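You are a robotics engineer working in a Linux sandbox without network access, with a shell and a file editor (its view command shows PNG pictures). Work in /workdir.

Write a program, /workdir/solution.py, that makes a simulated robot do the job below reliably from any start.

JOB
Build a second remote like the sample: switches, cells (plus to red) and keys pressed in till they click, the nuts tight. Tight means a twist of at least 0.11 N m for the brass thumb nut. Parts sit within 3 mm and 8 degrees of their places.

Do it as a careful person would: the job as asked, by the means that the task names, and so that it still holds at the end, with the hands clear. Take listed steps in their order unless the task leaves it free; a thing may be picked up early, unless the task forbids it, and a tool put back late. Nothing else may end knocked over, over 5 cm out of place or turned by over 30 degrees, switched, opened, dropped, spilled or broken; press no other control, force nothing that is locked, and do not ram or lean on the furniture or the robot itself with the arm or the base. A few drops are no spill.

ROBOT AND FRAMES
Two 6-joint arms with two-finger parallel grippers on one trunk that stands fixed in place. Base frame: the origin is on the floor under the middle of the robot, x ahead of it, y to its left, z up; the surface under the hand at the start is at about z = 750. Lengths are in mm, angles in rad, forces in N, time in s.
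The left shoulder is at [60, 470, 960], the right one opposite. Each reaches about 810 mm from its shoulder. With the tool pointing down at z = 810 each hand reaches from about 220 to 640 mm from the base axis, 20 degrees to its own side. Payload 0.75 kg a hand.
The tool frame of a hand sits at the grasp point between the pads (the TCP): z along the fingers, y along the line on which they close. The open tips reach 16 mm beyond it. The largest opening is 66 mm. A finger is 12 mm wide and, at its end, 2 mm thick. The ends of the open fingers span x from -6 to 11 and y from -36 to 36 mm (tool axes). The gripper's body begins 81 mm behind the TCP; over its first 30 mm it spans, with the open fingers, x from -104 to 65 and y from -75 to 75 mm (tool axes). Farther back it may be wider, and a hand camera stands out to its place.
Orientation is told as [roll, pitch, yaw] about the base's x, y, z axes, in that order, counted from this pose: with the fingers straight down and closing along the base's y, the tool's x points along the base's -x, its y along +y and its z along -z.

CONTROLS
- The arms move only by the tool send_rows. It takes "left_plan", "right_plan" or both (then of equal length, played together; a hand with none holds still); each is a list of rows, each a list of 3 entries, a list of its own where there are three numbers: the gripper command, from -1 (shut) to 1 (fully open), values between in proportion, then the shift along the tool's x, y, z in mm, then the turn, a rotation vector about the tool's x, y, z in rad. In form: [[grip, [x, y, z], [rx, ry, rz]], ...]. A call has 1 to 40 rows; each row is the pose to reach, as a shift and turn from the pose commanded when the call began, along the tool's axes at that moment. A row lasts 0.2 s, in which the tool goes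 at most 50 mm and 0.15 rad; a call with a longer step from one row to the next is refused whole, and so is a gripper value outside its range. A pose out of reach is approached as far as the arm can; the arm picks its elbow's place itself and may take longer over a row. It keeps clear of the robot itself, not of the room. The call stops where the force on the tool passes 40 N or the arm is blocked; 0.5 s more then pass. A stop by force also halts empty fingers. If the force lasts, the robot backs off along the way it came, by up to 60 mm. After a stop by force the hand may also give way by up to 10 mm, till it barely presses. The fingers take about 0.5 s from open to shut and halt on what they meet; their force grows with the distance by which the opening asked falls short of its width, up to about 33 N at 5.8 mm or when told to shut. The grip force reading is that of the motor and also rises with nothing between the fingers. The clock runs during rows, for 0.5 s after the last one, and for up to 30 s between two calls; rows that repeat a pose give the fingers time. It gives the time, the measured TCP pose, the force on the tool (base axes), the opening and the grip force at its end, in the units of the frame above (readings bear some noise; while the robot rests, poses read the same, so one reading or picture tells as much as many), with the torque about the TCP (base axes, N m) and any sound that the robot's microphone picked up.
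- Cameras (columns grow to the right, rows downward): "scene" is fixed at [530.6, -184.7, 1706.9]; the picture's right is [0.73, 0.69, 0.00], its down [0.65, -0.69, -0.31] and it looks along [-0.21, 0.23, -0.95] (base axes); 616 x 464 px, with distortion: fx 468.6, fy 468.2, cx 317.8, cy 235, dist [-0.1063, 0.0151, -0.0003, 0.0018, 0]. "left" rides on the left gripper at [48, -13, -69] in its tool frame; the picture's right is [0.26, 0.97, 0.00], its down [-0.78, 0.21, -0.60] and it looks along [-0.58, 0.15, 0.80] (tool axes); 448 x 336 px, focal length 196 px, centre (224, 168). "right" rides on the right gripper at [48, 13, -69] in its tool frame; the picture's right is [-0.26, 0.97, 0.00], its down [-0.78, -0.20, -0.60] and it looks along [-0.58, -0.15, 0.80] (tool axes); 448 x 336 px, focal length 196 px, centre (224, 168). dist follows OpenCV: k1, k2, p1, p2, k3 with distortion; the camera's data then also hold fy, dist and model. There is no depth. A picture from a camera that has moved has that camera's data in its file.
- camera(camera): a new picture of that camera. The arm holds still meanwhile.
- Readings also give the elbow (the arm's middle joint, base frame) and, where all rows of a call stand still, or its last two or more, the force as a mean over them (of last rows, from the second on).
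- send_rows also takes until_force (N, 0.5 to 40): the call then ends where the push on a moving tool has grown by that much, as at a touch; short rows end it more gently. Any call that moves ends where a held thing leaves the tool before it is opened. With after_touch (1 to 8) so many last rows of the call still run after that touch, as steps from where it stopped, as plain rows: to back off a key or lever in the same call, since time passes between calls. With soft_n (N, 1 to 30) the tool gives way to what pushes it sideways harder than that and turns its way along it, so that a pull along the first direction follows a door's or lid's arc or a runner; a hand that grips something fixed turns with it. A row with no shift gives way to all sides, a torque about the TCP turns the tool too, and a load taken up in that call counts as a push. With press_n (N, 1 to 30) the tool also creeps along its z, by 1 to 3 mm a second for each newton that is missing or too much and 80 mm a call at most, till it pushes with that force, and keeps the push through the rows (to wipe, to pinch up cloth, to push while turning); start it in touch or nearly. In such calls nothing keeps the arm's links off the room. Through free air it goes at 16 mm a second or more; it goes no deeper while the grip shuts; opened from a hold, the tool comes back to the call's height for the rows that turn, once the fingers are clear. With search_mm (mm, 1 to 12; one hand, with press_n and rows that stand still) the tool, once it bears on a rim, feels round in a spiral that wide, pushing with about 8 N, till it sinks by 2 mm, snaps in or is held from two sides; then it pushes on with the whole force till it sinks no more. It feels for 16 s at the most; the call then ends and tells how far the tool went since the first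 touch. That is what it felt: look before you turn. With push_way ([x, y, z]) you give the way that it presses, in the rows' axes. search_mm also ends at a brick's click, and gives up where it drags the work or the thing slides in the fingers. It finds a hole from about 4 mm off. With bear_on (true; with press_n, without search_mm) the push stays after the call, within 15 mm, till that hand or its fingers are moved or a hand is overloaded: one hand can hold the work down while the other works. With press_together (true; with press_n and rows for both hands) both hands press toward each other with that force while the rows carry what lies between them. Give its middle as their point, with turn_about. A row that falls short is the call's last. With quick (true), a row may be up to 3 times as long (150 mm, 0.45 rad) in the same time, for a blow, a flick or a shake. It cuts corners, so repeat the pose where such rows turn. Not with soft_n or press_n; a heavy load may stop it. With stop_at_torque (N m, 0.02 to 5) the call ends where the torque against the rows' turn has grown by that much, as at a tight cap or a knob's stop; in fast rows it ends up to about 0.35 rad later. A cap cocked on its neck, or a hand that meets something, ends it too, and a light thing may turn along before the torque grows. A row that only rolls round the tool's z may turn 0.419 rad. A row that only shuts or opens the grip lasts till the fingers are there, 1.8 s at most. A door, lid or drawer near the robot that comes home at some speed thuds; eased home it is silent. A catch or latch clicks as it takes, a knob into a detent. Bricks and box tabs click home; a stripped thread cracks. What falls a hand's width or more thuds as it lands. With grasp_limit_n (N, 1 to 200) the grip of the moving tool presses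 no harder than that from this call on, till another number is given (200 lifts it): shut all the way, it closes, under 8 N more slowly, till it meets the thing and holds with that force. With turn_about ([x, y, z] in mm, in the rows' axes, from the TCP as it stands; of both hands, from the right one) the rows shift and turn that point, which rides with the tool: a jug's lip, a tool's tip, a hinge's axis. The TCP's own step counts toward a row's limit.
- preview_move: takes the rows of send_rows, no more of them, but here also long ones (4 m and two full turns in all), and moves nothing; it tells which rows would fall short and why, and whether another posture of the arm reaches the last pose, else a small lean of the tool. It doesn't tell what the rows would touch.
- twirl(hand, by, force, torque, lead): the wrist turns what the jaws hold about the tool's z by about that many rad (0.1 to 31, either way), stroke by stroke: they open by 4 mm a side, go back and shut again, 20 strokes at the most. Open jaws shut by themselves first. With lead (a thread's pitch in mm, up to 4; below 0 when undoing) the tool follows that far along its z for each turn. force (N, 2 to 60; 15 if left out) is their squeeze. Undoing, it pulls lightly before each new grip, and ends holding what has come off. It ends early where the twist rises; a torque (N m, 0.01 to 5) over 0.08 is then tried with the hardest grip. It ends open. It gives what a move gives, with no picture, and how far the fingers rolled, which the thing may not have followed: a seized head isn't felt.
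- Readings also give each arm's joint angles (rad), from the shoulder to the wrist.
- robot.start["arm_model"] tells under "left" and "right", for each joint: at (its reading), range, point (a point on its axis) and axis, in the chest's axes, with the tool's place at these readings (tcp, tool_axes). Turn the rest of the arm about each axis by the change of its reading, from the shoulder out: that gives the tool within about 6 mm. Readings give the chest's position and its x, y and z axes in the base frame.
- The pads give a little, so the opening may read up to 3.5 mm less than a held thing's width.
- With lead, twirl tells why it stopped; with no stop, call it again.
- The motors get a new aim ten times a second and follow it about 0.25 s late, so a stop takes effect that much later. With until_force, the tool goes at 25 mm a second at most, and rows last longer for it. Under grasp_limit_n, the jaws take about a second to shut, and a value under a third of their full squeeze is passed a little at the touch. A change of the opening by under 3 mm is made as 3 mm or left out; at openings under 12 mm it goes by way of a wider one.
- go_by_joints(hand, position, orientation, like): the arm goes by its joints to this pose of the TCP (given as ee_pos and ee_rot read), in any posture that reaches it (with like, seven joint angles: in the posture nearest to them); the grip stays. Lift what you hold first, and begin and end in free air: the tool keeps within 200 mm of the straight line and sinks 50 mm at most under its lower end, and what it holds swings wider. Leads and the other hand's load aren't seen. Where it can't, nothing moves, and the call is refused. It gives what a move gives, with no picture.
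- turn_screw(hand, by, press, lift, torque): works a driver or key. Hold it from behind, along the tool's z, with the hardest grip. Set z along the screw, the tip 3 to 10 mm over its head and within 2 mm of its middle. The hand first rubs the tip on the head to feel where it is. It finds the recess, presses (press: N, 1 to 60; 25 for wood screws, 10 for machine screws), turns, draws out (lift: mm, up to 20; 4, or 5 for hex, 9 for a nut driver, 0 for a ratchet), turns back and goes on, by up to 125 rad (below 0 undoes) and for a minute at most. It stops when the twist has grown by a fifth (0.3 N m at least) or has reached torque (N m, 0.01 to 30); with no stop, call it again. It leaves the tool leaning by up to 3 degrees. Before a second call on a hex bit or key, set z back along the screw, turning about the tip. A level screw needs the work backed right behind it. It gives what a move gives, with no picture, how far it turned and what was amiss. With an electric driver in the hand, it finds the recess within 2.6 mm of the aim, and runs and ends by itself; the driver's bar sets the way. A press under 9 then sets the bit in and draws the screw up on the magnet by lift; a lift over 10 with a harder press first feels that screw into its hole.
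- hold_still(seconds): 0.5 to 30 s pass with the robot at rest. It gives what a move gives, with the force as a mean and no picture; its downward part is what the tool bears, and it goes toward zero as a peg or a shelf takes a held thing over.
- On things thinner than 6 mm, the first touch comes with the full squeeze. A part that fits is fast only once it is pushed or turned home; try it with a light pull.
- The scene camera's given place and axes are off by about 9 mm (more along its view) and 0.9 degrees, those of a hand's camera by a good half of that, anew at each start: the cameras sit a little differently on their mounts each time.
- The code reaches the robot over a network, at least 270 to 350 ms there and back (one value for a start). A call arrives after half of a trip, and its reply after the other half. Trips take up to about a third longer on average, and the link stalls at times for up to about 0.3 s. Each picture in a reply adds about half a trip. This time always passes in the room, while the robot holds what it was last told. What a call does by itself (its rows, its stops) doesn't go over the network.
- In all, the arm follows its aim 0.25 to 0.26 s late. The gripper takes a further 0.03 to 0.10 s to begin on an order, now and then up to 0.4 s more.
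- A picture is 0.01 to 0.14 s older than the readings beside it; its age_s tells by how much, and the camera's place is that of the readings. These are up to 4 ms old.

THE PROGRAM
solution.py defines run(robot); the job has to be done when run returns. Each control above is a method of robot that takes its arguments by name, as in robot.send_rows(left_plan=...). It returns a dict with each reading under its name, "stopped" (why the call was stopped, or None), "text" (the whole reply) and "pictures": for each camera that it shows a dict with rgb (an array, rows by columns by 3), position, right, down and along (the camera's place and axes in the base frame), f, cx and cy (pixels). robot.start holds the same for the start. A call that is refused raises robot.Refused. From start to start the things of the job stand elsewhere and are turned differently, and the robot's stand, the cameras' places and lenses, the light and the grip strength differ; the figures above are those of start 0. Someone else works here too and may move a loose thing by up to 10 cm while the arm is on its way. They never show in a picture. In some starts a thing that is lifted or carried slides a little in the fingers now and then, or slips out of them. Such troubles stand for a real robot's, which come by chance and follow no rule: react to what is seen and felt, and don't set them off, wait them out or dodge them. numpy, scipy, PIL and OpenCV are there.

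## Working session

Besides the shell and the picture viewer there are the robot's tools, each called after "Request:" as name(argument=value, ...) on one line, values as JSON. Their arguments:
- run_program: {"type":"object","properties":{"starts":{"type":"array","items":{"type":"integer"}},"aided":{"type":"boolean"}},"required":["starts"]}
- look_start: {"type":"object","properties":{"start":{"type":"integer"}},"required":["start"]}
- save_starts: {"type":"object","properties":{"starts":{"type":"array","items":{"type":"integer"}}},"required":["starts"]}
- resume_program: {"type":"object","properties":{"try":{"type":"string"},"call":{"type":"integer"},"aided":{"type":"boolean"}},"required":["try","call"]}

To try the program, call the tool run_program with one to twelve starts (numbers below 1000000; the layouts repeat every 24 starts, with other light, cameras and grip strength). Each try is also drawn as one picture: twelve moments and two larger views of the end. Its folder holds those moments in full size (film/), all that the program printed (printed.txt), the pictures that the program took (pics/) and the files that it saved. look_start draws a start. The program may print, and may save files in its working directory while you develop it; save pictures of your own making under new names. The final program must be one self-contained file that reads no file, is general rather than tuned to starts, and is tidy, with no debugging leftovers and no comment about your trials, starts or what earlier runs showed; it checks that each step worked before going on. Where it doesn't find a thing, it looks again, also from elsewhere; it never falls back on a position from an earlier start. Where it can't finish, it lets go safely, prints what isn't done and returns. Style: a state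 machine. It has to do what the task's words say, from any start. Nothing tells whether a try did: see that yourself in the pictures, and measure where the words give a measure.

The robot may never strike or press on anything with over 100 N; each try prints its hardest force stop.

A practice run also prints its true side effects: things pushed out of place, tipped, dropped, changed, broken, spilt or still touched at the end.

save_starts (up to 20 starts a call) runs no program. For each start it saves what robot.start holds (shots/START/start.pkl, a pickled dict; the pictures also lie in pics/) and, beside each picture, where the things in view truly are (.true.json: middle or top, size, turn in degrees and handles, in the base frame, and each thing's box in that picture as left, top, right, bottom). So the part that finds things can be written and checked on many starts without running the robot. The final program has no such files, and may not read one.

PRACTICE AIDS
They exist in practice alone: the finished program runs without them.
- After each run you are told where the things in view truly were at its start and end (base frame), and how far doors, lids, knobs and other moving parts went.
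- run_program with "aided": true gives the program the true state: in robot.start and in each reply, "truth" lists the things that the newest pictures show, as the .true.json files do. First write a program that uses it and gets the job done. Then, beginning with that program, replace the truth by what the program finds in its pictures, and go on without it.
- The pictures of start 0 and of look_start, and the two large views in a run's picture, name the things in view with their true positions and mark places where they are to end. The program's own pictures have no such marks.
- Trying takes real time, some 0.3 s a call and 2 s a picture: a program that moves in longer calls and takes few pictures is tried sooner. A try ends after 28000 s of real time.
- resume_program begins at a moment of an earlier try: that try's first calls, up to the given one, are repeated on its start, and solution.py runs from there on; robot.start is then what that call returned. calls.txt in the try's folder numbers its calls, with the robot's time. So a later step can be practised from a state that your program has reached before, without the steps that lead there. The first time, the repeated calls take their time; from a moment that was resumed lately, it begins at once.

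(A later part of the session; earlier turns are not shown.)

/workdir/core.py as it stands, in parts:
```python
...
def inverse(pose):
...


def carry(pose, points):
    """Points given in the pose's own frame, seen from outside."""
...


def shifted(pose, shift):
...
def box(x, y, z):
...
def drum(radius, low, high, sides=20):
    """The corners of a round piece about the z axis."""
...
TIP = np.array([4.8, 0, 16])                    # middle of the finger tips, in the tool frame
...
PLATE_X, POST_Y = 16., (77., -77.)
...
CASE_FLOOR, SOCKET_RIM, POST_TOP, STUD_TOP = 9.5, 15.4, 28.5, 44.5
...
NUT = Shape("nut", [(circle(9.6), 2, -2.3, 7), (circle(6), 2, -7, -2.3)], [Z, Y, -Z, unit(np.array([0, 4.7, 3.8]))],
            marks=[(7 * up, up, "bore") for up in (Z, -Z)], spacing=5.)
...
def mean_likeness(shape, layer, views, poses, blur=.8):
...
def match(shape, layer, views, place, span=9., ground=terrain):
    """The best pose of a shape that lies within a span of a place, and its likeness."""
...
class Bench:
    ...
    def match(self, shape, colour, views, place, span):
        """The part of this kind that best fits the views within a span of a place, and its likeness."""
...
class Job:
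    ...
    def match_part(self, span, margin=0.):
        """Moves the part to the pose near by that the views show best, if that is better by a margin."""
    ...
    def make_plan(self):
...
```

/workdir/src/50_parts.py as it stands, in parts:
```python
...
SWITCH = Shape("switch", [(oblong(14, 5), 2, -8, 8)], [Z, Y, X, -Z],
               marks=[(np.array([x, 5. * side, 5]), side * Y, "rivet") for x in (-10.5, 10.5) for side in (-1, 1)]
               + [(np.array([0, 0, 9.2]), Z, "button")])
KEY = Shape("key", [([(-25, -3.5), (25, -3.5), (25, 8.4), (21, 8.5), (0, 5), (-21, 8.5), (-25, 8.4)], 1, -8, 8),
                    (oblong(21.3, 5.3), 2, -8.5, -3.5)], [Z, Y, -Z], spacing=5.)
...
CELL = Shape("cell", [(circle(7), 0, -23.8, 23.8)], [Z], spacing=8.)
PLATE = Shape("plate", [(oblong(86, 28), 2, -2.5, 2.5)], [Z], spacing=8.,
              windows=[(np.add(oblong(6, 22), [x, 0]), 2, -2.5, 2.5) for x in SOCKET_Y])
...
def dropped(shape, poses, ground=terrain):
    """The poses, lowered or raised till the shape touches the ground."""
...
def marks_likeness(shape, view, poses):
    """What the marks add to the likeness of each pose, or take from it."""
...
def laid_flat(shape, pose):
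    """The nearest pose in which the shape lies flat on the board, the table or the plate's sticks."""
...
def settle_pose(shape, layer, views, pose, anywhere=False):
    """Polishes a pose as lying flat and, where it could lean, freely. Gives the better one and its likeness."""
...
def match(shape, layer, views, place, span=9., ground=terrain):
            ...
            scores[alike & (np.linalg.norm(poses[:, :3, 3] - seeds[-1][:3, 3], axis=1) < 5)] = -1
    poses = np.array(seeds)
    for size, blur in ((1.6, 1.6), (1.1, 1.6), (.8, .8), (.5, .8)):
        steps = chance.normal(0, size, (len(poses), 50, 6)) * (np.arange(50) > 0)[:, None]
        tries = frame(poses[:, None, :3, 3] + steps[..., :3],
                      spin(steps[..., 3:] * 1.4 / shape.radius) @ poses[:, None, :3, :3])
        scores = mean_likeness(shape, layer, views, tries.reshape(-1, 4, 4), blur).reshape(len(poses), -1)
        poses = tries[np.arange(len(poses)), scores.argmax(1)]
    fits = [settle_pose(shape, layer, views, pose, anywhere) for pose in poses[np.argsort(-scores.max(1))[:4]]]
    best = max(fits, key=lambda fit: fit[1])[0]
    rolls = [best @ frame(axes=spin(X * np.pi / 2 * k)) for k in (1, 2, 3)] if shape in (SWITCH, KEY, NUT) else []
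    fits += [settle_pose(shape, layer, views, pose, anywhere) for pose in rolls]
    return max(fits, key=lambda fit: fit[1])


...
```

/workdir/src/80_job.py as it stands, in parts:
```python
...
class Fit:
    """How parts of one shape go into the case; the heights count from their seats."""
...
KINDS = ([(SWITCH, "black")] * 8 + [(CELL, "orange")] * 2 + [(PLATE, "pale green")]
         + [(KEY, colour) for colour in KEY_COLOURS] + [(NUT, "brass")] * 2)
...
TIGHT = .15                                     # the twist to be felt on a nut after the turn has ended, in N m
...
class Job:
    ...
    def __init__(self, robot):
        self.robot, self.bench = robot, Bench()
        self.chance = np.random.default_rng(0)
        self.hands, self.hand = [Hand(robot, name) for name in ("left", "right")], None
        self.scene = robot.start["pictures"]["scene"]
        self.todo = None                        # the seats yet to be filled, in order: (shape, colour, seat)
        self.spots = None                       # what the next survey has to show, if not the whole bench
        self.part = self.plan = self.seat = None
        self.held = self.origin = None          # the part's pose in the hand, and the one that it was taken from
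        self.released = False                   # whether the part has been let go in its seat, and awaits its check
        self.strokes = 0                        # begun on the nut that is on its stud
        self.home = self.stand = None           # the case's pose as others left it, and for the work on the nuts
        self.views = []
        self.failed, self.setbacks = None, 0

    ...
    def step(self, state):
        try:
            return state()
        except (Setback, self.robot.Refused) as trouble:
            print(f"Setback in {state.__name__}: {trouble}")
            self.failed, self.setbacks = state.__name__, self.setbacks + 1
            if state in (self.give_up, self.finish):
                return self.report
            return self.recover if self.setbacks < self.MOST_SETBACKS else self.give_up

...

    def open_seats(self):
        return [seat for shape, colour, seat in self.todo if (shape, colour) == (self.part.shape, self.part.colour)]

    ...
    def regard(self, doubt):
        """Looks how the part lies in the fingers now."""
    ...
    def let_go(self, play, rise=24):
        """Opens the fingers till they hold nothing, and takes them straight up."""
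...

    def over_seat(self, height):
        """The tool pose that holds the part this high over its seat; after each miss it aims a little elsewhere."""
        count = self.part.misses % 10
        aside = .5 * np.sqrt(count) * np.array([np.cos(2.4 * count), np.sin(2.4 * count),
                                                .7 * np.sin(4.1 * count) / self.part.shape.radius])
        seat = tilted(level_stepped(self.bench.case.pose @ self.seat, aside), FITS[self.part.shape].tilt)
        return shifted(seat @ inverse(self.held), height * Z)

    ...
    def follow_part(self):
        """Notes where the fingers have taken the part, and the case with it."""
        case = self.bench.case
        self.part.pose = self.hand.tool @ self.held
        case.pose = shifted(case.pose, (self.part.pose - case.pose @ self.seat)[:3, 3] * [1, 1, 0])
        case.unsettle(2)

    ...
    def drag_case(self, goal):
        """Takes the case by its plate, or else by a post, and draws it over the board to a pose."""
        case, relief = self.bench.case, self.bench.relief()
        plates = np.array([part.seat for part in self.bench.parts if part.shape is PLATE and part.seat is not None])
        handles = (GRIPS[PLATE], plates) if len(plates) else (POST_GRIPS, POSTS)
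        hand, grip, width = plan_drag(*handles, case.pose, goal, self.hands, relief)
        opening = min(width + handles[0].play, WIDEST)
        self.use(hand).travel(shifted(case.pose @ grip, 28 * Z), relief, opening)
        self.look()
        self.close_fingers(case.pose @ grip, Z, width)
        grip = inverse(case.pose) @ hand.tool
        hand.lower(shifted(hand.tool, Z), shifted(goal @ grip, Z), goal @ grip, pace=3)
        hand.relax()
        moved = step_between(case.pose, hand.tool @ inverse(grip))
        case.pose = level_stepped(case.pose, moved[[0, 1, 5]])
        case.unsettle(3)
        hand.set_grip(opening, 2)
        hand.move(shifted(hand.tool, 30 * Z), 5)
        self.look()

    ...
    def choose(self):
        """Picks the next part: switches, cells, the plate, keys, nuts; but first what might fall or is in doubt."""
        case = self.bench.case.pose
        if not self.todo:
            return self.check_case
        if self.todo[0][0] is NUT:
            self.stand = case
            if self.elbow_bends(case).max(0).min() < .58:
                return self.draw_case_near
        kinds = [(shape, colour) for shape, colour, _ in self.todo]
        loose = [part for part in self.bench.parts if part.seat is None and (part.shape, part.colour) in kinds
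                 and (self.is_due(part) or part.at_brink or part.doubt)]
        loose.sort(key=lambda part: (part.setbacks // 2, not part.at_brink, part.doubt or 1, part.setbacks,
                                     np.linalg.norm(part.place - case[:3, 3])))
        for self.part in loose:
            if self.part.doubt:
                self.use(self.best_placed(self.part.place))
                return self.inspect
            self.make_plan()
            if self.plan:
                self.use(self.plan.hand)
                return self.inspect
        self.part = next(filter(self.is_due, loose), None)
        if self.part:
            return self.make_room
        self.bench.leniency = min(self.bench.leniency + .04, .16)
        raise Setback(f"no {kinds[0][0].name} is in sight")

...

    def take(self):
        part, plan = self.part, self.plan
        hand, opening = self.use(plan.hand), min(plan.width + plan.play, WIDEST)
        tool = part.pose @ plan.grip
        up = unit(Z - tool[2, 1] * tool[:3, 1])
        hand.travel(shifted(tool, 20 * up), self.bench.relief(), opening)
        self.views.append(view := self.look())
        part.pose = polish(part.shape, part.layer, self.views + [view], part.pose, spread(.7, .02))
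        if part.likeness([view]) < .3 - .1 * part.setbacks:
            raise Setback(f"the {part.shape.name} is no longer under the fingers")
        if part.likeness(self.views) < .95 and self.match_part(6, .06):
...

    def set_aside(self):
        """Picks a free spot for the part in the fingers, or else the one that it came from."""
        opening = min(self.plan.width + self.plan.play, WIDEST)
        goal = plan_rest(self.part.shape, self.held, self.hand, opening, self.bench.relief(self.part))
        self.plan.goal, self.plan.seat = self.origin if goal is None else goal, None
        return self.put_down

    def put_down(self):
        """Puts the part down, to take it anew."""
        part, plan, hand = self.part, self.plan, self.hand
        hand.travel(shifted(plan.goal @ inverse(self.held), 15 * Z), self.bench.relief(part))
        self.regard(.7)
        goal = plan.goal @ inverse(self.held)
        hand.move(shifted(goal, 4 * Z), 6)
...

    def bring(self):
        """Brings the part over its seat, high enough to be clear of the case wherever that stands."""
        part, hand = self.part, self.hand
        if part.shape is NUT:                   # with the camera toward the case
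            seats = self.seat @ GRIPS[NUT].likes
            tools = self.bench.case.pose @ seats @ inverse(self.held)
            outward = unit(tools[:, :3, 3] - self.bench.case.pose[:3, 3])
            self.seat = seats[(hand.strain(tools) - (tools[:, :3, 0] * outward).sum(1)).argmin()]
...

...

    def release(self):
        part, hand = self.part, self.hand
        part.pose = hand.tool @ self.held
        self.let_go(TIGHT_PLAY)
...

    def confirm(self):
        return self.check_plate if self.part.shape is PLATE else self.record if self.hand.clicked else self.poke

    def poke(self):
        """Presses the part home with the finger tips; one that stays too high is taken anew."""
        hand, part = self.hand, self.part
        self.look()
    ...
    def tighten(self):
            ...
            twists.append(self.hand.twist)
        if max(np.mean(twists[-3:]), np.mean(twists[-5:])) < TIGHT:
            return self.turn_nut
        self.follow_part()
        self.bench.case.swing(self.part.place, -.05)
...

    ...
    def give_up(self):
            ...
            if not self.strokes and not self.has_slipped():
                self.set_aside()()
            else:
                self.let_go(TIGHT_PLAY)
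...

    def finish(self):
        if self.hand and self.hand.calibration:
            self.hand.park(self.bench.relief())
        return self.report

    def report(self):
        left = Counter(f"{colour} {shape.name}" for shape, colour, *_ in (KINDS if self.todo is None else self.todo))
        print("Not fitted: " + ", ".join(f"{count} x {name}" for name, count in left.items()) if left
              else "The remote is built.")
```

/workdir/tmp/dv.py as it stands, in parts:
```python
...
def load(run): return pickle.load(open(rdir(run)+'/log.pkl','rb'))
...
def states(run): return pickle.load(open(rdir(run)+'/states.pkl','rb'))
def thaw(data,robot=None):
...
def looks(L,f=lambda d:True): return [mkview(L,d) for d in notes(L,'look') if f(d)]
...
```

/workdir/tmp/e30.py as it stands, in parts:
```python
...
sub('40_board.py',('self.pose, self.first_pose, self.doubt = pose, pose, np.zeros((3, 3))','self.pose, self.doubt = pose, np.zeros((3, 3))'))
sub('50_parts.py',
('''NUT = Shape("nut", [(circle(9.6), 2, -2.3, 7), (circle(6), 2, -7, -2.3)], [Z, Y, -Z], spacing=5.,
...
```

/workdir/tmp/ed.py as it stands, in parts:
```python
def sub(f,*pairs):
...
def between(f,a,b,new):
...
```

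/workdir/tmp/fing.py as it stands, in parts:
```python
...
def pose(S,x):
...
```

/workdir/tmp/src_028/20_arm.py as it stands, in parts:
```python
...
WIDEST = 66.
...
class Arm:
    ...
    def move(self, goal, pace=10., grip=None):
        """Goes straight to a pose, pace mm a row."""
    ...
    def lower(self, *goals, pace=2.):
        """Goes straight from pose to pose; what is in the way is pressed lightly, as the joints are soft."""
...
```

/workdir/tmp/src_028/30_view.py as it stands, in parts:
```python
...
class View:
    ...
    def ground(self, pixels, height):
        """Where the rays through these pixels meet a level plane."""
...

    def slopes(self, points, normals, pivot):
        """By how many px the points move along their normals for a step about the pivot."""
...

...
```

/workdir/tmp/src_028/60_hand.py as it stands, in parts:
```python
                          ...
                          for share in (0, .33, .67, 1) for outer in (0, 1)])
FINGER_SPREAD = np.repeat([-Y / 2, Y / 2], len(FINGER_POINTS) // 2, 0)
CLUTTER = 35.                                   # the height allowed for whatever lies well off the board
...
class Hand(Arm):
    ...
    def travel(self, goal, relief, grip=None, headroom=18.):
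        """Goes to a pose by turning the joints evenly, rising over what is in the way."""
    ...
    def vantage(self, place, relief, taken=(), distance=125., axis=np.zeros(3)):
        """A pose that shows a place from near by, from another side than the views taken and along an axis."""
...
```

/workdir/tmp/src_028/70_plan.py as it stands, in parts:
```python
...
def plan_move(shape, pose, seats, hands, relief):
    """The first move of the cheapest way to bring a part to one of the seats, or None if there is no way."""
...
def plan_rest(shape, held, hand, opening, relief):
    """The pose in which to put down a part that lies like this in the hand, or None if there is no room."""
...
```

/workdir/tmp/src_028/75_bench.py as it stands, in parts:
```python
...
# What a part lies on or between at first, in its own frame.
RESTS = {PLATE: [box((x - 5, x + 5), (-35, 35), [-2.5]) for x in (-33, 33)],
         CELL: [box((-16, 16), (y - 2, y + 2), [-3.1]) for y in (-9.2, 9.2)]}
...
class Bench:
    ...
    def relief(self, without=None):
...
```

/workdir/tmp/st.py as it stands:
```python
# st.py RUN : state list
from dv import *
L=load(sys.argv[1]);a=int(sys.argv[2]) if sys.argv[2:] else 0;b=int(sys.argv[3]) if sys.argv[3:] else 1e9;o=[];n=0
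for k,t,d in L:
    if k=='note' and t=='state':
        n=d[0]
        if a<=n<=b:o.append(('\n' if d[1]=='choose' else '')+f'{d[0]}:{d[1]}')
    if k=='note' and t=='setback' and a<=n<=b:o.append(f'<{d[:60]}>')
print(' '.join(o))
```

```bash
cd /workdir/tmp && cat > h53.py <<'E'
from dv import *
# rematch nuts in all inspections: tilt used then, tilt found now, scores by rest
for run in sorted(sum([glob.glob(f'/workdir/runs/{p}*') for p in sys.argv[1:]],[])):
    run=run.split('/')[-1];L=load(run);S=states(run)
    for i,(n,st,d) in enumerate(S[:-2]):
        if st!='inspect': continue
        j=thaw(d)
        if j.part.shape.name!='nut': continue
        V=looks(L,lambda x:n<x['n']<=S[i+1][0] and x['tag']=='inspect')
        if len(V)<2: continue
        k=thaw(S[i+1][2]);old=k.part.pose if k.part.shape.name=='nut' else j.part.pose
        t=time.time();p,s=match(NUT,'yellow',V[::-1],old[:3,3],6)
        tilt=lambda p:np.degrees(np.arccos(p[2,2]))
        print(run[4:],n,len(V),old[:3,3].round(),'old %.0f %.2f'%(tilt(old),mean_likeness(NUT,'yellow',V,old[None])[0]),'new %.0f %.2f'%(tilt(p),s),'d %.1f'%np.linalg.norm(p[:3,3]-old[:3,3]),'%.1fs'%(time.time()-t),'<<<' if abs(tilt(old)-tilt(p))>15 else '',flush=True)
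E
python3 h53.py 028 025 023
```

```text
start102 814 2 [ -40. -160.    7.] old 0 1.43 new 0 1.43 d 0.0 0.1s 
start102 1149 3 [-115. -150.    1.] old 90 0.93 new 90 0.94 d 0.1 0.3s 
start102 1172 2 [  -8. -200.   10.] old 90 1.30 new 90 1.30 d 0.1 0.1s 
start102 1194 2 [  2. 140.   7.] old 0 1.36 new 0 1.36 d 0.0 0.1s 
start105 840 2 [   1. -280.    7.] old 0 1.42 new 0 1.42 d 0.0 0.1s 
start105 1104 2 [ -44. -395.    7.] old 0 1.43 new 0 1.43 d 0.0 0.1s 
start105 1122 2 [ -60. -130.    7.] old 0 1.40 new 0 1.40 d 0.0 0.1s 
start108 785 2 [ -66. -414.    7.] old 0 1.38 new 0 1.38 d 0.0 0.2s 
start108 1098 2 [  54. -432.    1.] old 90 1.08 new 90 1.08 d 0.0 0.2s 
start108 1120 2 [ -63. -120.    7.] old 0 1.42 new 0 1.42 d 0.0 0.1s 
start112 1047 2 [   5. -119.    7.] old 0 1.38 new 0 1.39 d 0.0 0.1s 
start112 1284 2 [ -98. -190.    7.] old 0 1.37 new 0 1.37 d 0.0 0.2s 
start113 1007 2 [102. -99.   7.] old 0 1.31 new 0 1.31 d 0.2 0.2s 
start113 1263 2 [ -11. -298.    7.] old 0 1.43 new 0 1.43 d 0.0 0.1s 
start113 1284 2 [  -5. -221.    7.] old 0 1.41 new 0 1.42 d 0.0 0.1s 
start99 1052 2 [ -93. -326.    7.] old 0 1.40 new 0 1.40 d 0.0 0.2s 
start99 1255 2 [ 117. -409.   -2.] old 0 1.27 new 23 1.27 d 1.0 0.2s <<<
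start99 1275 2 [ -67. -228.    7.] old 0 1.39 new 0 1.39 d 0.0 0.1s 
start121 735 2 [ -35. -332.    7.] old 0 1.42 new 0 1.42 d 0.0 0.1s 
start121 990 2 [-103. -393.    7.] old 0 1.36 new 0 1.35 d 0.1 0.2s 
start121 1008 2 [-59. -97.   7.] old 0 1.00 new 0 0.98 d 0.0 0.1s 
start130 1277 2 [ -98. -347.    7.] old 0 1.40 new 0 1.40 d 0.0 0.2s 
start130 1589 2 [  51. -433.   -2.] old 0 1.31 new 0 1.31 d 0.1 0.2s 
start130 1607 2 [ -60. -111.    7.] old 0 1.37 new 0 1.37 d 0.0 0.1s 
start141 781 2 [ 126. -170.    1.] old 90 1.12 new 90 1.12 d 0.0 0.1s 
start141 800 2 [  20. -310.    9.] old 90 1.20 new 90 1.19 d 0.3 0.1s 
start141 821 2 [  -4. -122.    7.] old 0 1.41 new 0 1.41 d 0.0 0.1s 
start141 1078 2 [ -62. -399.    7.] old 0 1.41 new 0 1.41 d 0.0 0.1s 
start142 1347 2 [  59. -432.   -2.] old 0 1.18 new 0 1.17 d 0.2 0.2s 
start142 1589 2 [ 102. -438.    1.] old 90 1.06 new 90 1.06 d 0.1 0.1s 
start142 1606 2 [-64. -49.   7.] old 0 1.38 new 0 1.38 d 0.0 0.1s 
start295 721 2 [ -85. -338.    7.] old 0 1.44 new 0 1.44 d 0.0 0.1s 
start295 982 2 [  22. -433.    1.] old 90 0.99 new 90 1.00 d 0.1 0.2s 
start295 1001 2 [  -8. -174.    7.] old 0 1.39 new 0 1.39 d 0.0 0.1s 
start296 902 2 [   2. -177.    7.] old 0 1.43 new 0 1.43 d 0.0 0.1s 
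start296 1159 2 [ -31. -292.    7.] old 0 1.45 new 0 1.45 d 0.0 0.1s 
start296 1176 2 [ -59. -108.    7.] old 0 1.40 new 0 1.42 d 0.0 0.1s 
start298 1188 2 [ -98. -347.    7.] old 0 1.37 new 0 1.38 d 0.0 0.2s 
start298 1471 2 [  50. -433.   -2.] old 0 1.28 new 51 1.00 d 2.7 0.2s <<<
start298 1488 2 [ -60. -110.    7.] old 0 1.35 new 0 1.35 d 0.0 0.1s 
start302 795 2 [ -98. -359.    7.] old 0 1.35 new 0 1.36 d 0.0 0.2s 
start302 1056 2 [  71. -430.    2.] old 44 1.24 new 38 1.14 d 0.4 0.2s 
start302 1076 2 [  -5. -163.    7.] old 0 1.40 new 0 1.41 d 0.0 0.1s 
start303 994 4 [-110. -307.    0.] old 90 0.14 new 51 0.16 d 3.2 0.4s <<<
start303 1018 2 [ -35. -385.    7.] old 0 1.45 new 0 1.45 d 0.0 0.1s 
start303 1292 2 [ -85. -430.   -2.] old 18 1.31 new 168 1.25 d 4.7 0.2s <<<
start303 1310 2 [-61. -97.   7.] old 0 1.42 new 0 1.42 d 0.0 0.1s 
start307 85 2 [-111. -425.   -1.] old 74 1.13 new 79 1.07 d 0.4 0.2s 
start307 104 4 [ -71. -151.    7.] old 0 0.79 new 51 1.23 d 2.2 0.2s <<<
start307 912 2 [ -72. -150.    7.] old 0 1.05 new 51 1.39 d 2.5 0.1s <<<
start307 943 2 [   3. -433.   -2.] old 0 1.20 new 0 1.20 d 0.2 0.2s 
start307 1188 2 [ -72. -153.    7.] old 0 1.04 new 51 1.37 d 2.2 0.1s <<<
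start307 1217 2 [ -64. -171.    7.] old 0 1.03 new 51 1.38 d 2.3 0.1s <<<
start307 1297 2 [ 59. 152.   7.] old 0 1.00 new 51 1.36 d 2.2 0.1s <<<
start307 1325 2 [ 61. 151.  10.] old 90 1.25 new 90 1.26 d 0.2 0.1s 
start307 1342 2 [ -4. 157.   7.] old 0 1.42 new 0 1.41 d 0.0 0.1s 
start308 928 2 [ -98. -397.    7.] old 0 1.34 new 0 1.33 d 0.0 0.2s 
start308 946 2 [ -71. -231.    7.] old 0 1.28 new 0 1.28 d 0.0 0.1s 
start308 1203 2 [ -22. -430.    0.] old 90 0.97 new 90 0.96 d 0.1 0.2s 
start308 1223 2 [ -59. -105.    7.] old 0 1.41 new 0 1.42 d 0.0 0.1s 
start310 862 2 [  59. -432.   -2.] old 0 1.32 new 0 1.32 d 0.3 0.2s 
start310 1106 2 [ 103. -438.    1.] old 90 1.14 new 90 1.15 d 0.1 0.1s 
start310 1123 2 [-83.  89.   7.] old 0 1.38 new 0 1.39 d 0.0 0.1s 
```

```bash
cd /workdir/tmp && cat > e31.py <<'E'
from ed import *
sub('50_parts.py',
('''    fits = [settle_pose(shape, layer, views, pose, anywhere) for pose in poses[np.argsort(-scores.max(1))[:4]]]
''','''    poses = [*poses[np.argsort(-scores.max(1))[:4]], *seeds[:3 * len(shape.rests):3]]
    fits = [settle_pose(shape, layer, views, pose, anywhere) for pose in poses]
'''))
E
python3 e31.py; cd ..; python3 build.py; cd tmp; python3 h53.py 028 025 023 | awk '{ if ($0 ~ /<<</ || $0 ~ /old [1-9]/) print }'
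```

```text
start102 1149 3 [-115. -150.    1.] old 90 0.93 new 90 0.94 d 0.1 0.4s 
start102 1172 2 [  -8. -200.   10.] old 90 1.30 new 90 1.30 d 0.1 0.3s 
start108 1098 2 [  54. -432.    1.] old 90 1.08 new 90 1.08 d 0.0 0.2s 
start99 1255 2 [ 117. -409.   -2.] old 0 1.27 new 23 1.27 d 1.0 0.3s <<<
start141 781 2 [ 126. -170.    1.] old 90 1.12 new 90 1.12 d 0.0 0.2s 
start141 800 2 [  20. -310.    9.] old 90 1.20 new 90 1.19 d 0.3 0.2s 
start142 1589 2 [ 102. -438.    1.] old 90 1.06 new 90 1.06 d 0.1 0.2s 
start295 982 2 [  22. -433.    1.] old 90 0.99 new 90 1.00 d 0.1 0.2s 
start302 1056 2 [  71. -430.    2.] old 44 1.24 new 38 1.14 d 0.4 0.3s 
start303 994 4 [-110. -307.    0.] old 90 0.14 new 51 0.16 d 3.2 0.5s <<<
start303 1292 2 [ -85. -430.   -2.] old 18 1.31 new 168 1.25 d 4.7 0.3s <<<
start307 85 2 [-111. -425.   -1.] old 74 1.13 new 79 1.07 d 0.4 0.3s 
start307 104 4 [ -71. -151.    7.] old 0 0.79 new 51 1.23 d 2.2 0.3s <<<
start307 912 2 [ -72. -150.    7.] old 0 1.05 new 51 1.39 d 2.5 0.1s <<<
start307 1188 2 [ -72. -153.    7.] old 0 1.04 new 51 1.37 d 2.2 0.2s <<<
start307 1217 2 [ -64. -171.    7.] old 0 1.03 new 51 1.38 d 2.3 0.1s <<<
start307 1297 2 [ 59. 152.   7.] old 0 1.00 new 51 1.37 d 2.2 0.2s <<<
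start307 1325 2 [ 61. 151.  10.] old 90 1.25 new 90 1.26 d 0.2 0.2s 
start308 1203 2 [ -22. -430.    0.] old 90 0.97 new 90 0.96 d 0.1 0.3s 
start310 1106 2 [ 103. -438.    1.] old 90 1.14 new 90 1.15 d 0.1 0.2s 
```

```bash
cd /workdir && python3 tmp/st.py 028_start303 990 1025; python3 tmp/st.py 028_start303 1290 1320; python3 tmp/sh.py 028_start303 2 5 994 1002 inspect 300 260; cp tmp/a.png tmp/b1.png; python3 tmp/sh.py 028_start303 2 5 1292 1305 inspect take put_down 300 260; cp tmp/a.png tmp/b2.png; python3 tmp/sh.py 023_start99 2 5 1255 1270 inspect take put_down 300 260; python3 -c "
import cv2,numpy as np
I=[cv2.imread('/workdir/tmp/'+f) for f in('b1.png','b2.png','a.png')];W=max(i.shape[1] for i in I)
cv2.imwrite('/workdir/tmp/a.png',np.vstack([np.pad(i,((0,0),(0,W-i.shape[1]),(0,0))) for i in I]))"
```

```text
990:release 993:confirm 993:record 
993:choose 994:inspect <inspect: the brass nut is not where it was> 1002:recover 1004:survey 
1016:choose 1018:inspect 1022:take
1291:record 
1291:choose 1292:inspect 1296:take 1303:put_down 1310:inspect 1314:take
```

View /workdir/tmp/a.png

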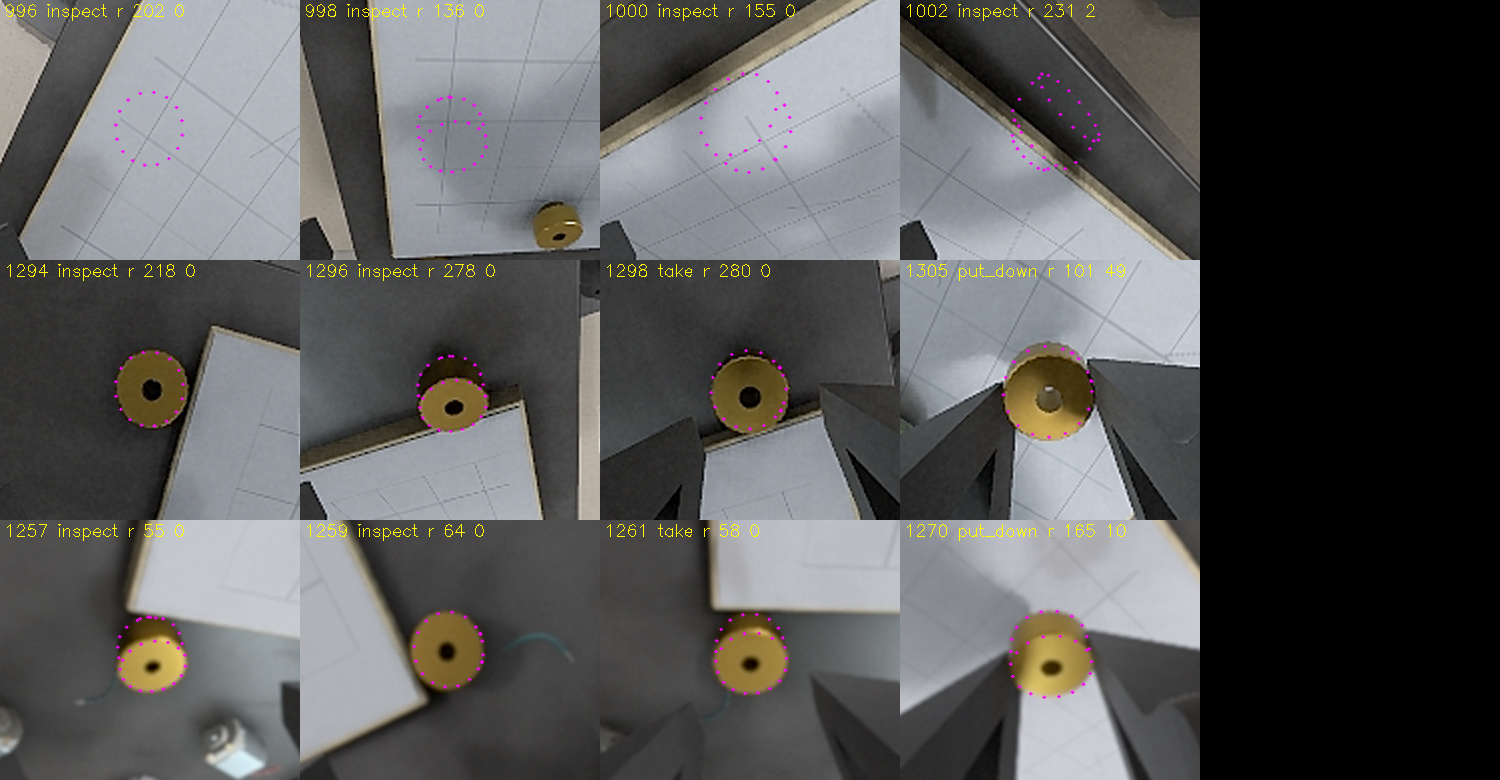

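```bash
cd /workdir/tmp && cat > h54.py <<'E'
from dv import *
run='028_start307';L=load(run);S=states(run)
for n0 in(104,1188,1297):
    i=next(i for i,s in enumerate(S) if s[0]==n0 and s[1]=='inspect');j=thaw(S[i][2]);V=looks(L,lambda x:n0<x['n']<=S[i+1][0] and x['tag']=='inspect')
    j.views=V;print(j.match_part(6),j.part.place,np.degrees(np.arccos(j.part.pose[2,2])));j.make_plan();p=j.plan
    t=j.part.pose@p.grip;print(p.hand.name,p.width,p.seat,'tool z',t[:3,2],'y',t[:3,1],'tip',carry(t,[TIP]),'goal up',p.goal[2,:3])
E
python3 h54.py; cat xs.py; (time python3 xs.py 0 028_start298 028_start303 028_start307 028_start308 026_start248 026_start250) 2>&1 | cut -c1-260 | tail -40
```

```text
True [ -71.03 -151.43    9.04] 51.03993987273149
right 19.5 1 tool z [ 0.27 -0.6  -0.75] y [-0.91 -0.41  0.  ] tip [[ -71.58 -150.21    9.92]] goal up [-0. -0.  1.]
True [ -71.62 -153.41    9.06] 51.04428675014196
left 19.5 0 tool z [ 0.46 -0.23 -0.86] y [ 0.34  0.94 -0.07] tip [[ -72.97 -152.87    9.81]] goal up [-0.  0.  1.]
True [ 58.7  152.36   8.98] 51.043574428072
left 19.5 0 tool z [-0.54 -0.24 -0.81] y [ 0.36 -0.93  0.04] tip [[ 60.86 153.29  11.12]] goal up [ 0. -0.  1.]
from ds import *
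from mkds import KEYS
half=int(sys.argv[1])
for run in runs(*sys.argv[2:])[half::2]:
    L=load(run);SV=[];S=states(run)
    if S[0][1]!='set_up':continue
    SV=looks(L,lambda d:d['tag']=='survey' and d['n']<=S[2][0]);del L
    b=Bench();rec=[];idf=Bench.identify
    def spy(s,shapes,colour,views,place):
        r=idf(s,shapes,colour,views,place)
        if colour=='black':rec.append(r)
        return r
    Bench.identify=spy;t=time.time()
    try:b.take_stock(SV,KINDS,None)
    except Setback as e:print(run,e);continue
    finally:Bench.identify=idf
    T=truth(lay(run));K=KEYS.get(lay(run));o=[];used=set()
    for p in b.parts:
        if p.colour!='black':continue
        d=np.linalg.norm(T[:,:2]-p.place[:2],axis=1);k=[r[0] for r in rec].index(p)
        if d.min()<8 and p.shape is SWITCH:used.add(d.argmin())
        if d.min()>8 or rec[k][1]<.8 or p.shape is KEY:o.append(f"{p.shape.name[0]}{'*' if (d.min()<8 if p.shape is SWITCH else K and np.linalg.norm(K-p.place[:2])<8) else ''}{p.place.round().astype(int).tolist()}{rec[k][1]:.2f}#{k}")
    rest=max([r[1] for r in rec if not b.knows(r[0])],default=0)
    print(run[-8:],'L',lay(run),'%ds'%(time.time()-t),len(rec),'n',len(b.parts),' '.join(o),'rest %.2f'%rest,*[('MISSED',T[i].round().tolist()) for i in range(8) if i not in used],'' if any(p.shape is KEY and p.colour=='black' for p in b.parts) else 'NOKEY',flush=True)
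start250 L 10 38s 26 n 17 k*[128, -38, -1]0.61#5 rest 0.70 
start303 L 15 38s 26 n 17 s*[-94, -85, 6]0.70#0 k*[126, -240, -1]0.63#2 s*[-112, 35, 1]0.59#8 rest 0.81 
start308 L 20 19s 9 n 17 k*[-88, -63, 8]0.95#0 s*[120, -13, 0]0.70#8 rest 0.00 

real	1m38.774s
user	1m56.585s
sys	0m1.418s
```

```bash
cd /workdir && awk 'length>120{print FILENAME":"FNR": "$0}' src/*.py; cat build.py; cd tmp; python3 - <<'E'
from dv import *
c=Counter()
for d in sorted(glob.glob('/workdir/runs/028*')):
    for e in load(d.split('/')[-1])[1:]:
        if e[0]!='note' and e[2].get('heard'): c[str(e[2]['heard'])]+=1
print(c)
E
```

```text
src/20_arm.py:163:             count = 1 + int(max(np.linalg.norm(step[:3]) / 49, np.linalg.norm(step[3:]) / (.41 if only_rolls else .148)))
src/50_parts.py:145:     return 1.3 * shown / (.7 * (length * np.abs(outline)).sum(1) + .3 * shape.girth) + marks_likeness(shape, view, poses)
src/60_hand.py:5: HAND_BODY = np.vstack([box(np.linspace(-104, 65, 9), np.linspace(-75, 75, 8), [-81]), box((36, 60), (-20, 0, 20), [-62]),
src/60_hand.py:7: FINGER_POINTS = np.array([(-1.2 - .35 * back + share * (12 + .53 * back), side * (.1 * back + outer * (2.2 + .31 * back)),
src/70_plan.py:119:         goal = dropped(shape, rests[rest] @ grips.likes[rest_like[hand, rest, near]] @ grips.tools[near] @ inverse(held))
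src/75_bench.py:18:                + [drum(radius, 0, top) + [PLATE_X, y, 0] for y in POST_Y for radius, top in ((6.5, POST_TOP), (4, STUD_TOP))])
src/75_bench.py:122:             _, score, _, (column, row) = cv2.minMaxLoc(cv2.filter2D(evidence, -1, turned, borderType=cv2.BORDER_CONSTANT))
src/75_bench.py:272:                     self.clutter += [carry(laid_flat(part.shape, part.pose), rest) for rest in RESTS.get(part.shape, [])]
src/80_job.py:15: FITS = {SWITCH: Fit(5.9, 3.2), CELL: Fit(16., 8.3, 4., .12), PLATE: Fit(16., 3.), KEY: Fit(4.8, 2.4), NUT: Fit(11., 7.5, 4.)}
src/80_job.py:106:         self.plan = plan_move(part.shape, part.pose, shifted(seats, fit.release * Z), self.hands, self.bench.relief(part))
src/80_job.py:245:         self.bench.take_stock(views, [(shape, colour) for shape, colour, _ in self.todo] if self.todo else KINDS, at_work)
src/80_job.py:567:         self.hand.travel(self.hand.vantage(case.pose[:3, 3], self.bench.relief(), distance=170), self.bench.relief(), WIDEST)
import glob,sys
parts=sorted(glob.glob('/workdir/src/[0-9]*.py'))
extra=[a for a in sys.argv[1:] if a.endswith('.py')]
src=''.join(open(p).read() for p in parts)
open('/workdir/core.py','w').write(src)
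if extra or 'final' in sys.argv:
    open('/workdir/solution.py','w').write(src+''.join('\n\n'+open(e).read() for e in extra))
Counter({'snap': 112})
```

```bash
cd /workdir/tmp && cat > e32.py <<'E'
from ed import *
sub('20_arm.py',
('''            count = 1 + int(max(np.linalg.norm(step[:3]) / 49, np.linalg.norm(step[3:]) / (.41 if only_rolls else .148)))
''','''            most_turn = .41 if only_rolls else .148
            count = 1 + int(max(np.linalg.norm(step[:3]) / 49, np.linalg.norm(step[3:]) / most_turn))
'''))
sub('50_parts.py',
('''    return 1.3 * shown / (.7 * (length * np.abs(outline)).sum(1) + .3 * shape.girth) + marks_likeness(shape, view, poses)
''','''    wanted = .7 * (length * np.abs(outline)).sum(1) + .3 * shape.girth
    return 1.3 * shown / wanted + marks_likeness(shape, view, poses)
'''))
between('60_hand.py','HAND_BODY = ','FINGER_SPREAD =','''HAND_BODY = np.vstack([box(np.linspace(-104, 65, 9), np.linspace(-75, 75, 8), [-81]),
                       box((36, 60), (-20, 0, 20), [-62]), box((-25, 0, 28), (-55, -30, 30, 55), [-48])])
FINGER_POINTS = np.array([(-1.2 - .35 * back + share * (12 + .53 * back),
                           side * (.1 * back + outer * (2.2 + .31 * back)), 16 - back)
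                          for side in (-1, 1) for back in (0, 4, 9, 15, 22, 30, 40, 52)
                          for share in (0, .33, .67, 1) for outer in (0, 1)])
''')
sub('70_plan.py',
('''        goal = dropped(shape, rests[rest] @ grips.likes[rest_like[hand, rest, near]] @ grips.tools[near] @ inverse(held))
''','''        tool = rests[rest] @ grips.likes[rest_like[hand, rest, near]] @ grips.tools[near]
        goal = dropped(shape, tool @ inverse(held))
'''))
sub('75_bench.py',
('''               + [drum(radius, 0, top) + [PLATE_X, y, 0] for y in POST_Y for radius, top in ((6.5, POST_TOP), (4, STUD_TOP))])
''','''               + [drum(radius, 0, top) + [PLATE_X, y, 0]
                  for y in POST_Y for radius, top in ((6.5, POST_TOP), (4, STUD_TOP))])
'''),
('''            _, score, _, (column, row) = cv2.minMaxLoc(cv2.filter2D(evidence, -1, turned, borderType=cv2.BORDER_CONSTANT))
''','''            scores = cv2.filter2D(evidence, -1, turned, borderType=cv2.BORDER_CONSTANT)
            _, score, _, (column, row) = cv2.minMaxLoc(scores)
'''),
('''                    self.clutter += [carry(laid_flat(part.shape, part.pose), rest) for rest in RESTS.get(part.shape, [])]
''','''                    self.clutter += [carry(laid_flat(part.shape, part.pose), prop)
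                                     for prop in PROPS.get(part.shape, [])]
'''),
('RESTS = {PLATE','PROPS = {PLATE'))
sub('80_job.py',
('''FITS = {SWITCH: Fit(5.9, 3.2), CELL: Fit(16., 8.3, 4., .12), PLATE: Fit(16., 3.), KEY: Fit(4.8, 2.4), NUT: Fit(11., 7.5, 4.)}
''','''FITS = {SWITCH: Fit(5.9, 3.2), CELL: Fit(16., 8.3, 4., .12), PLATE: Fit(16., 3.), KEY: Fit(4.8, 2.4),
        NUT: Fit(11., 7.5, 4.)}
'''),
('''        self.plan = plan_move(part.shape, part.pose, shifted(seats, fit.release * Z), self.hands, self.bench.relief(part))
''','''        seats = shifted(seats, fit.release * Z)
        self.plan = plan_move(part.shape, part.pose, seats, self.hands, self.bench.relief(part))
'''),
('''[(shape, colour) for shape, colour, _ in self.todo] if self.todo else KINDS, at_work)''','''self.wanted(), at_work)'''),
('''    def open_seats(self):
''','''    def wanted(self):
        """The shape and the colour of each part that is yet to be fitted."""
        return KINDS if self.todo is None else [(shape, colour) for shape, colour, _ in self.todo]

    def open_seats(self):
'''),
('''        kinds = [(shape, colour) for shape, colour, _ in self.todo]
        loose = [part for part in self.bench.parts if part.seat is None and (part.shape, part.colour) in kinds
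''','''        loose = [part for part in self.bench.parts if part.seat is None and (part.shape, part.colour) in self.wanted()
'''),
('{kinds[0][0].name} is in sight','{self.todo[0][0].name} is in sight'),
('''for shape, colour, *_ in (KINDS if self.todo is None else self.todo))''','''for shape, colour in self.wanted())'''),
('''        case = self.bench.case
        self.hand.travel(self.hand.vantage(case.pose[:3, 3], self.bench.relief(), distance=170), self.bench.relief(), WIDEST)
''','''        case, relief = self.bench.case, self.bench.relief()
        self.hand.travel(self.hand.vantage(case.pose[:3, 3], relief, distance=170), relief, WIDEST)
'''),
('''        except (Setback, self.robot.Refused) as trouble:
''','''        except (Setback, self.robot.Refused, ValueError, cv2.error) as trouble:     # the last two: a fit broke down
'''),
('''    def over_seat(self, height):
''','''    def find_free_spot(self):
        """Plans to put the part in the fingers on a free spot, or else on the one that it came from."""
        opening = min(self.plan.width + self.plan.play, WIDEST)
        goal = plan_rest(self.part.shape, self.held, self.hand, opening, self.bench.relief(self.part))
        self.plan.goal, self.plan.seat = self.origin if goal is None else goal, None

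    def carry_to_spot(self):
        self.hand.travel(shifted(self.plan.goal @ inverse(self.held), 15 * Z), self.bench.relief(self.part))

    def lay_on_spot(self):
        part, hand, goal = self.part, self.hand, self.plan.goal @ inverse(self.held)
        hand.move(shifted(goal, 4 * Z), 6)
        hand.lower(shifted(goal, -.3 * Z))
        part.pose = laid_flat(part.shape, hand.tool @ self.held)
        self.let_go(self.plan.play)

    def over_seat(self, height):
'''),
('''                self.set_aside()()
''','''                self.find_free_spot()
                self.carry_to_spot()
                self.lay_on_spot()
'''))
between('80_job.py','    def set_aside(self):','    def bring(self):','''    def set_aside(self):
        """Gives up this way to the seat."""
        self.find_free_spot()
        return self.put_down

    def put_down(self):
        """Puts the part down, to take it anew."""
        self.carry_to_spot()
        self.regard(.7)
        self.lay_on_spot()
        return self.inspect

''')
sub('80_job.py',
('''    def take(self):
''','''    def take(self):
        """Grips the part as planned, after a last look at it, and lifts it."""
'''),
('''    def release(self):
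''','''    def release(self):
        """Lets go of the part in its seat."""
'''),
('''    def confirm(self):
        return self.check_plate if self.part.shape is PLATE else self.record if self.hand.clicked else self.poke
''','''    def confirm(self):
        """The plate is checked by sight, every other part by its click."""
        if self.part.shape is PLATE:
            return self.check_plate
        return self.record if self.hand.clicked else self.poke
'''),
('''    def finish(self):
''','''    def finish(self):
        """Takes the hand clear of the work."""
'''))
E
python3 e32.py; cd ..; awk 'length>120{print FILENAME":"FNR": "$0}' src/*.py; cat exp/drive.py exp/cfg.py; grep -n "def ground\|\.ground(" src/*.py; python3 - <<'E'
import re,glob
s=''.join(open(p).read() for p in sorted(glob.glob('/workdir/src/*.py')))
for n in set(re.findall(r'def (\w+)',s))|set(re.findall(r'^([A-Z_]+)\b',s,re.M))|set(re.findall(r'self\.(\w+) = ',s)):
    if len(re.findall(r'\b'+n+r'\b',s))<2: print('unused',n)
E
```

```text
import pickle, traceback, time, io, copy
np.set_printoptions(precision=2, suppress=True, linewidth=200)
class Spy:
    """Logs every call."""
    def __init__(s, robot):
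        s._r = robot; s.start = robot.start; s.Refused = robot.Refused; s.log = [('start', {}, robot.start)]; s.n = 0
    def __getattr__(s, name):
        f = getattr(s._r, name)
        def g(**kw):
            r = f(**kw); s.n += 1; q = dict(r)
            if q.get('pictures'): q['pictures'] = {k: dict(p, rgb=cv2.imencode('.png', p['rgb'], [cv2.IMWRITE_PNG_COMPRESSION, 1])[1]) for k, p in q['pictures'].items()}
            s.log.append((name, kw, q)); return r
        return g
    def note(s, tag, data): s.log.append(('note', tag, data))
CONST = {'SWITCH': SWITCH, 'KEY': KEY, 'NUT': NUT, 'CELL': CELL, 'PLATE': PLATE}
def freeze(job):
    class P(pickle.Pickler):
        def persistent_id(s, o):
            if isinstance(o, Spy): return 'robot'
            if isinstance(o, Shape): return o.name.upper()
            if isinstance(o, type) and o.__name__ in globals() and o.__module__ == Job.__module__: return 'class ' + o.__name__
    views, job.views = job.views, []
    f = io.BytesIO(); P(f).dump(job); job.views = views; return f.getvalue()
def thaw(data, robot, names=None):
    names = names or globals()
    class U(pickle.Unpickler):
        def persistent_load(s, k): return robot if k == 'robot' else names[k.split()[-1]]
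    return U(io.BytesIO(data)).load()
def watch(robot):
    place = Hand.place
    def logged(h, shot, case=None, *a):
        before = h.calibration.tool(shot[1]); cb = case and case.pose
        v = place(h, shot, case, *a); job = robot.job; p = job.part
        idx = max(i for i, e in enumerate(robot.log) if e[0] == 'camera' and h.name in e[2]['pictures'] and np.allclose(e[2]['pictures'][h.name]['position'], shot[0]['position']))
        robot.note('look', dict(tag=robot.state, hand=h.name, idx=idx, opening=shot[2], pose=v.pose, mount=h.mount, case=case and case.pose, cb=cb, marks=(v.board_marks, v.case_marks), step=step_between(before, h.calibration.tool(shot[1])), part=p and (p.shape.name, p.layer, p.pose), held=job.held, n=robot.n))
        return v
    Hand.place = logged
_print = print
def run(robot):
    spy = Spy(robot); watch(spy)
    def say(*a, **k):
        if str(a[0]).startswith('Setback'): spy.note('setback', a[0][11:]); a = (f'[{spy.n}]', a[0][11:150])
        _print(*a, **k)
    globals()['print'] = say
    try:
        if RESUME:
            name, call = RESUME
            if callable(name): name = name(robot)
            st = [c for c in pickle.load(open(f'/workdir/runs/{name}/states.pkl', 'rb')) if c[0] <= call][-1]
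            assert st[0] == call, st[:2]
            job = thaw(st[2], spy); state = getattr(job, st[1]); spy.n = call
        else:
            job = Job(spy); state = job.set_up
        spy.job = job; states = []
        state = globals().get('patch', lambda j, s: s)(job, state)
        while state:
            spy.state = state.__name__
            states.append((spy.n, state.__name__, freeze(job))); spy.note('state', (spy.n, state.__name__))
            if STOP(job, state.__name__, len(states)): break
            state = job.step(state)
    except Exception: print(traceback.format_exc()[-1200:])
    finally:
        pickle.dump(spy.log, open('log.pkl', 'wb')); pickle.dump(states, open('states.pkl', 'wb'))
RESUME = None
def STOP(job, state, n): return job.setbacks > 5
RESUME = None
def STOP(job, state, n): return job.setbacks > 11 or n > 600
src/30_view.py:69:    def ground(self, pixels, height):
```

```bash
cd /workdir/tmp && cat > e33.py <<'E'
from ed import *
between('30_view.py','    def ground(self, pixels, height):','    def slopes(self, points','')
sub('80_job.py',
('''        self.strokes = 0                        # begun on the nut that is on its stud
''','''        self.strokes = 0                        # begun on the nut that is on its stud
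        self.twists = []                        # that the tight nuts have held
'''),
('''        if max(np.mean(twists[-3:]), np.mean(twists[-5:])) < TIGHT:
            return self.turn_nut
''','''        twist = max(np.mean(twists[-3:]), np.mean(twists[-5:]))
        if twist < TIGHT:
            return self.turn_nut
        self.twists.append(twist)
'''),
('''        print("Not fitted: " + ", ".join(f"{count} x {name}" for name, count in left.items()) if left
              else "The remote is built.")
''','''        if left:
            print("Not fitted: " + ", ".join(f"{count} x {name}" for name, count in left.items()))
        else:
            print("The remote is built; its nuts held " + " and ".join(f"{twist:.2f} N m" for twist in self.twists))
'''))
E
python3 e33.py; cd ..; python3 build.py exp/drive.py exp/cfg.py; python3 -c "import solution"; head -5 runs/028_start298/calls.txt; cd tmp; timeout 500 python3 dry.py 2>&1 | tail -3; cat dry.py | head -30
```

```text
1 3.9 s send_rows
2 4.2 s camera
3 6.3 s send_rows
4 6.6 s camera
5 8.6 s send_rows
    only=[SHAPES[a] for a in sys.argv[1].split(',')]
                             ~~~~~~~~^^^
IndexError: list index out of range
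from dv import *
import json
def setup(s):
    T=json.load(open(sorted(glob.glob(f'/workdir/shots/{s}/pics/*scene*.true.json'))[0]))['things'];start=pickle.load(open(f'/workdir/shots/{s}/start.pkl','rb'))
    class R: pass
    r=R();r.start=start;O=np.array([t['centre'] for t in T if 'plate' in t['name']][0])+[-60,220,-11]
    hands=[Hand(r,n) for n in('left','right')]
    for h in hands: h.calibration=Calibration(h.side,np.r_[O,0])
    b=Bench();b.case=Case(place_at(10,0,0));b.sample=Case(place_at(10,330,0))
    for t in T:
        sh=next((v for k,v in(('plate',PLATE),('switch',SWITCH),('cell',CELL),('nut',NUT),('rocker',KEY)) if k in t['name']),None)
        if sh is None: continue
        col={'clear':'pale green','key':'black'}.get(t['name'].split()[0],t['name'].split()[0])
        a=np.radians(t['yaw']);tilt=np.radians(t['tilt'])
        ax=spin(a*Z) if sh in(CELL,) else spin(np.pi/2*Z) if sh is PLATE else spin((a+np.pi/2)*Z)@spin(tilt*X)
        p=Part(sh,col,frame(np.array(t['centre'])-O,ax))
        if sh is not PLATE: p.pose=dropped(sh,p.pose)
        b.parts.append(p);b.clutter+=[carry(p.pose,x) for x in RESTS.get(sh,[])]
    return hands,b
if __name__=='__main__':
  only=[SHAPES[a] for a in sys.argv[1].split(',')]
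  for s in map(int,sys.argv[2:]) if sys.argv[2:] else range(24):
    hands,b=setup(s);o=[]
    for sh,seats in((SWITCH,SWITCH_SEATS),(CELL,CELL_SEATS),(PLATE,[PLATE_SEAT]),(KEY,KEY_SEATS),(NUT,NUT_SEATS)):
        seats=list(seats);parts=sorted([p for p in b.parts if p.shape is sh],key=lambda p:np.linalg.norm(p.place))
        for p in parts:
            mine=[seats[KEY_COLOURS.index(p.colour)]] if sh is KEY else seats;w=sh.name[0].upper()+':';k=0
            for _ in range(5 if sh in only else 0):
                pl=plan_move(sh,p.pose,shifted(np.array([tilted(b.case.pose@m,FITS[sh].tilt) for m in mine]),FITS[sh].release*Z),hands,b.relief(p))
                if not pl: w+='NONE';break
```

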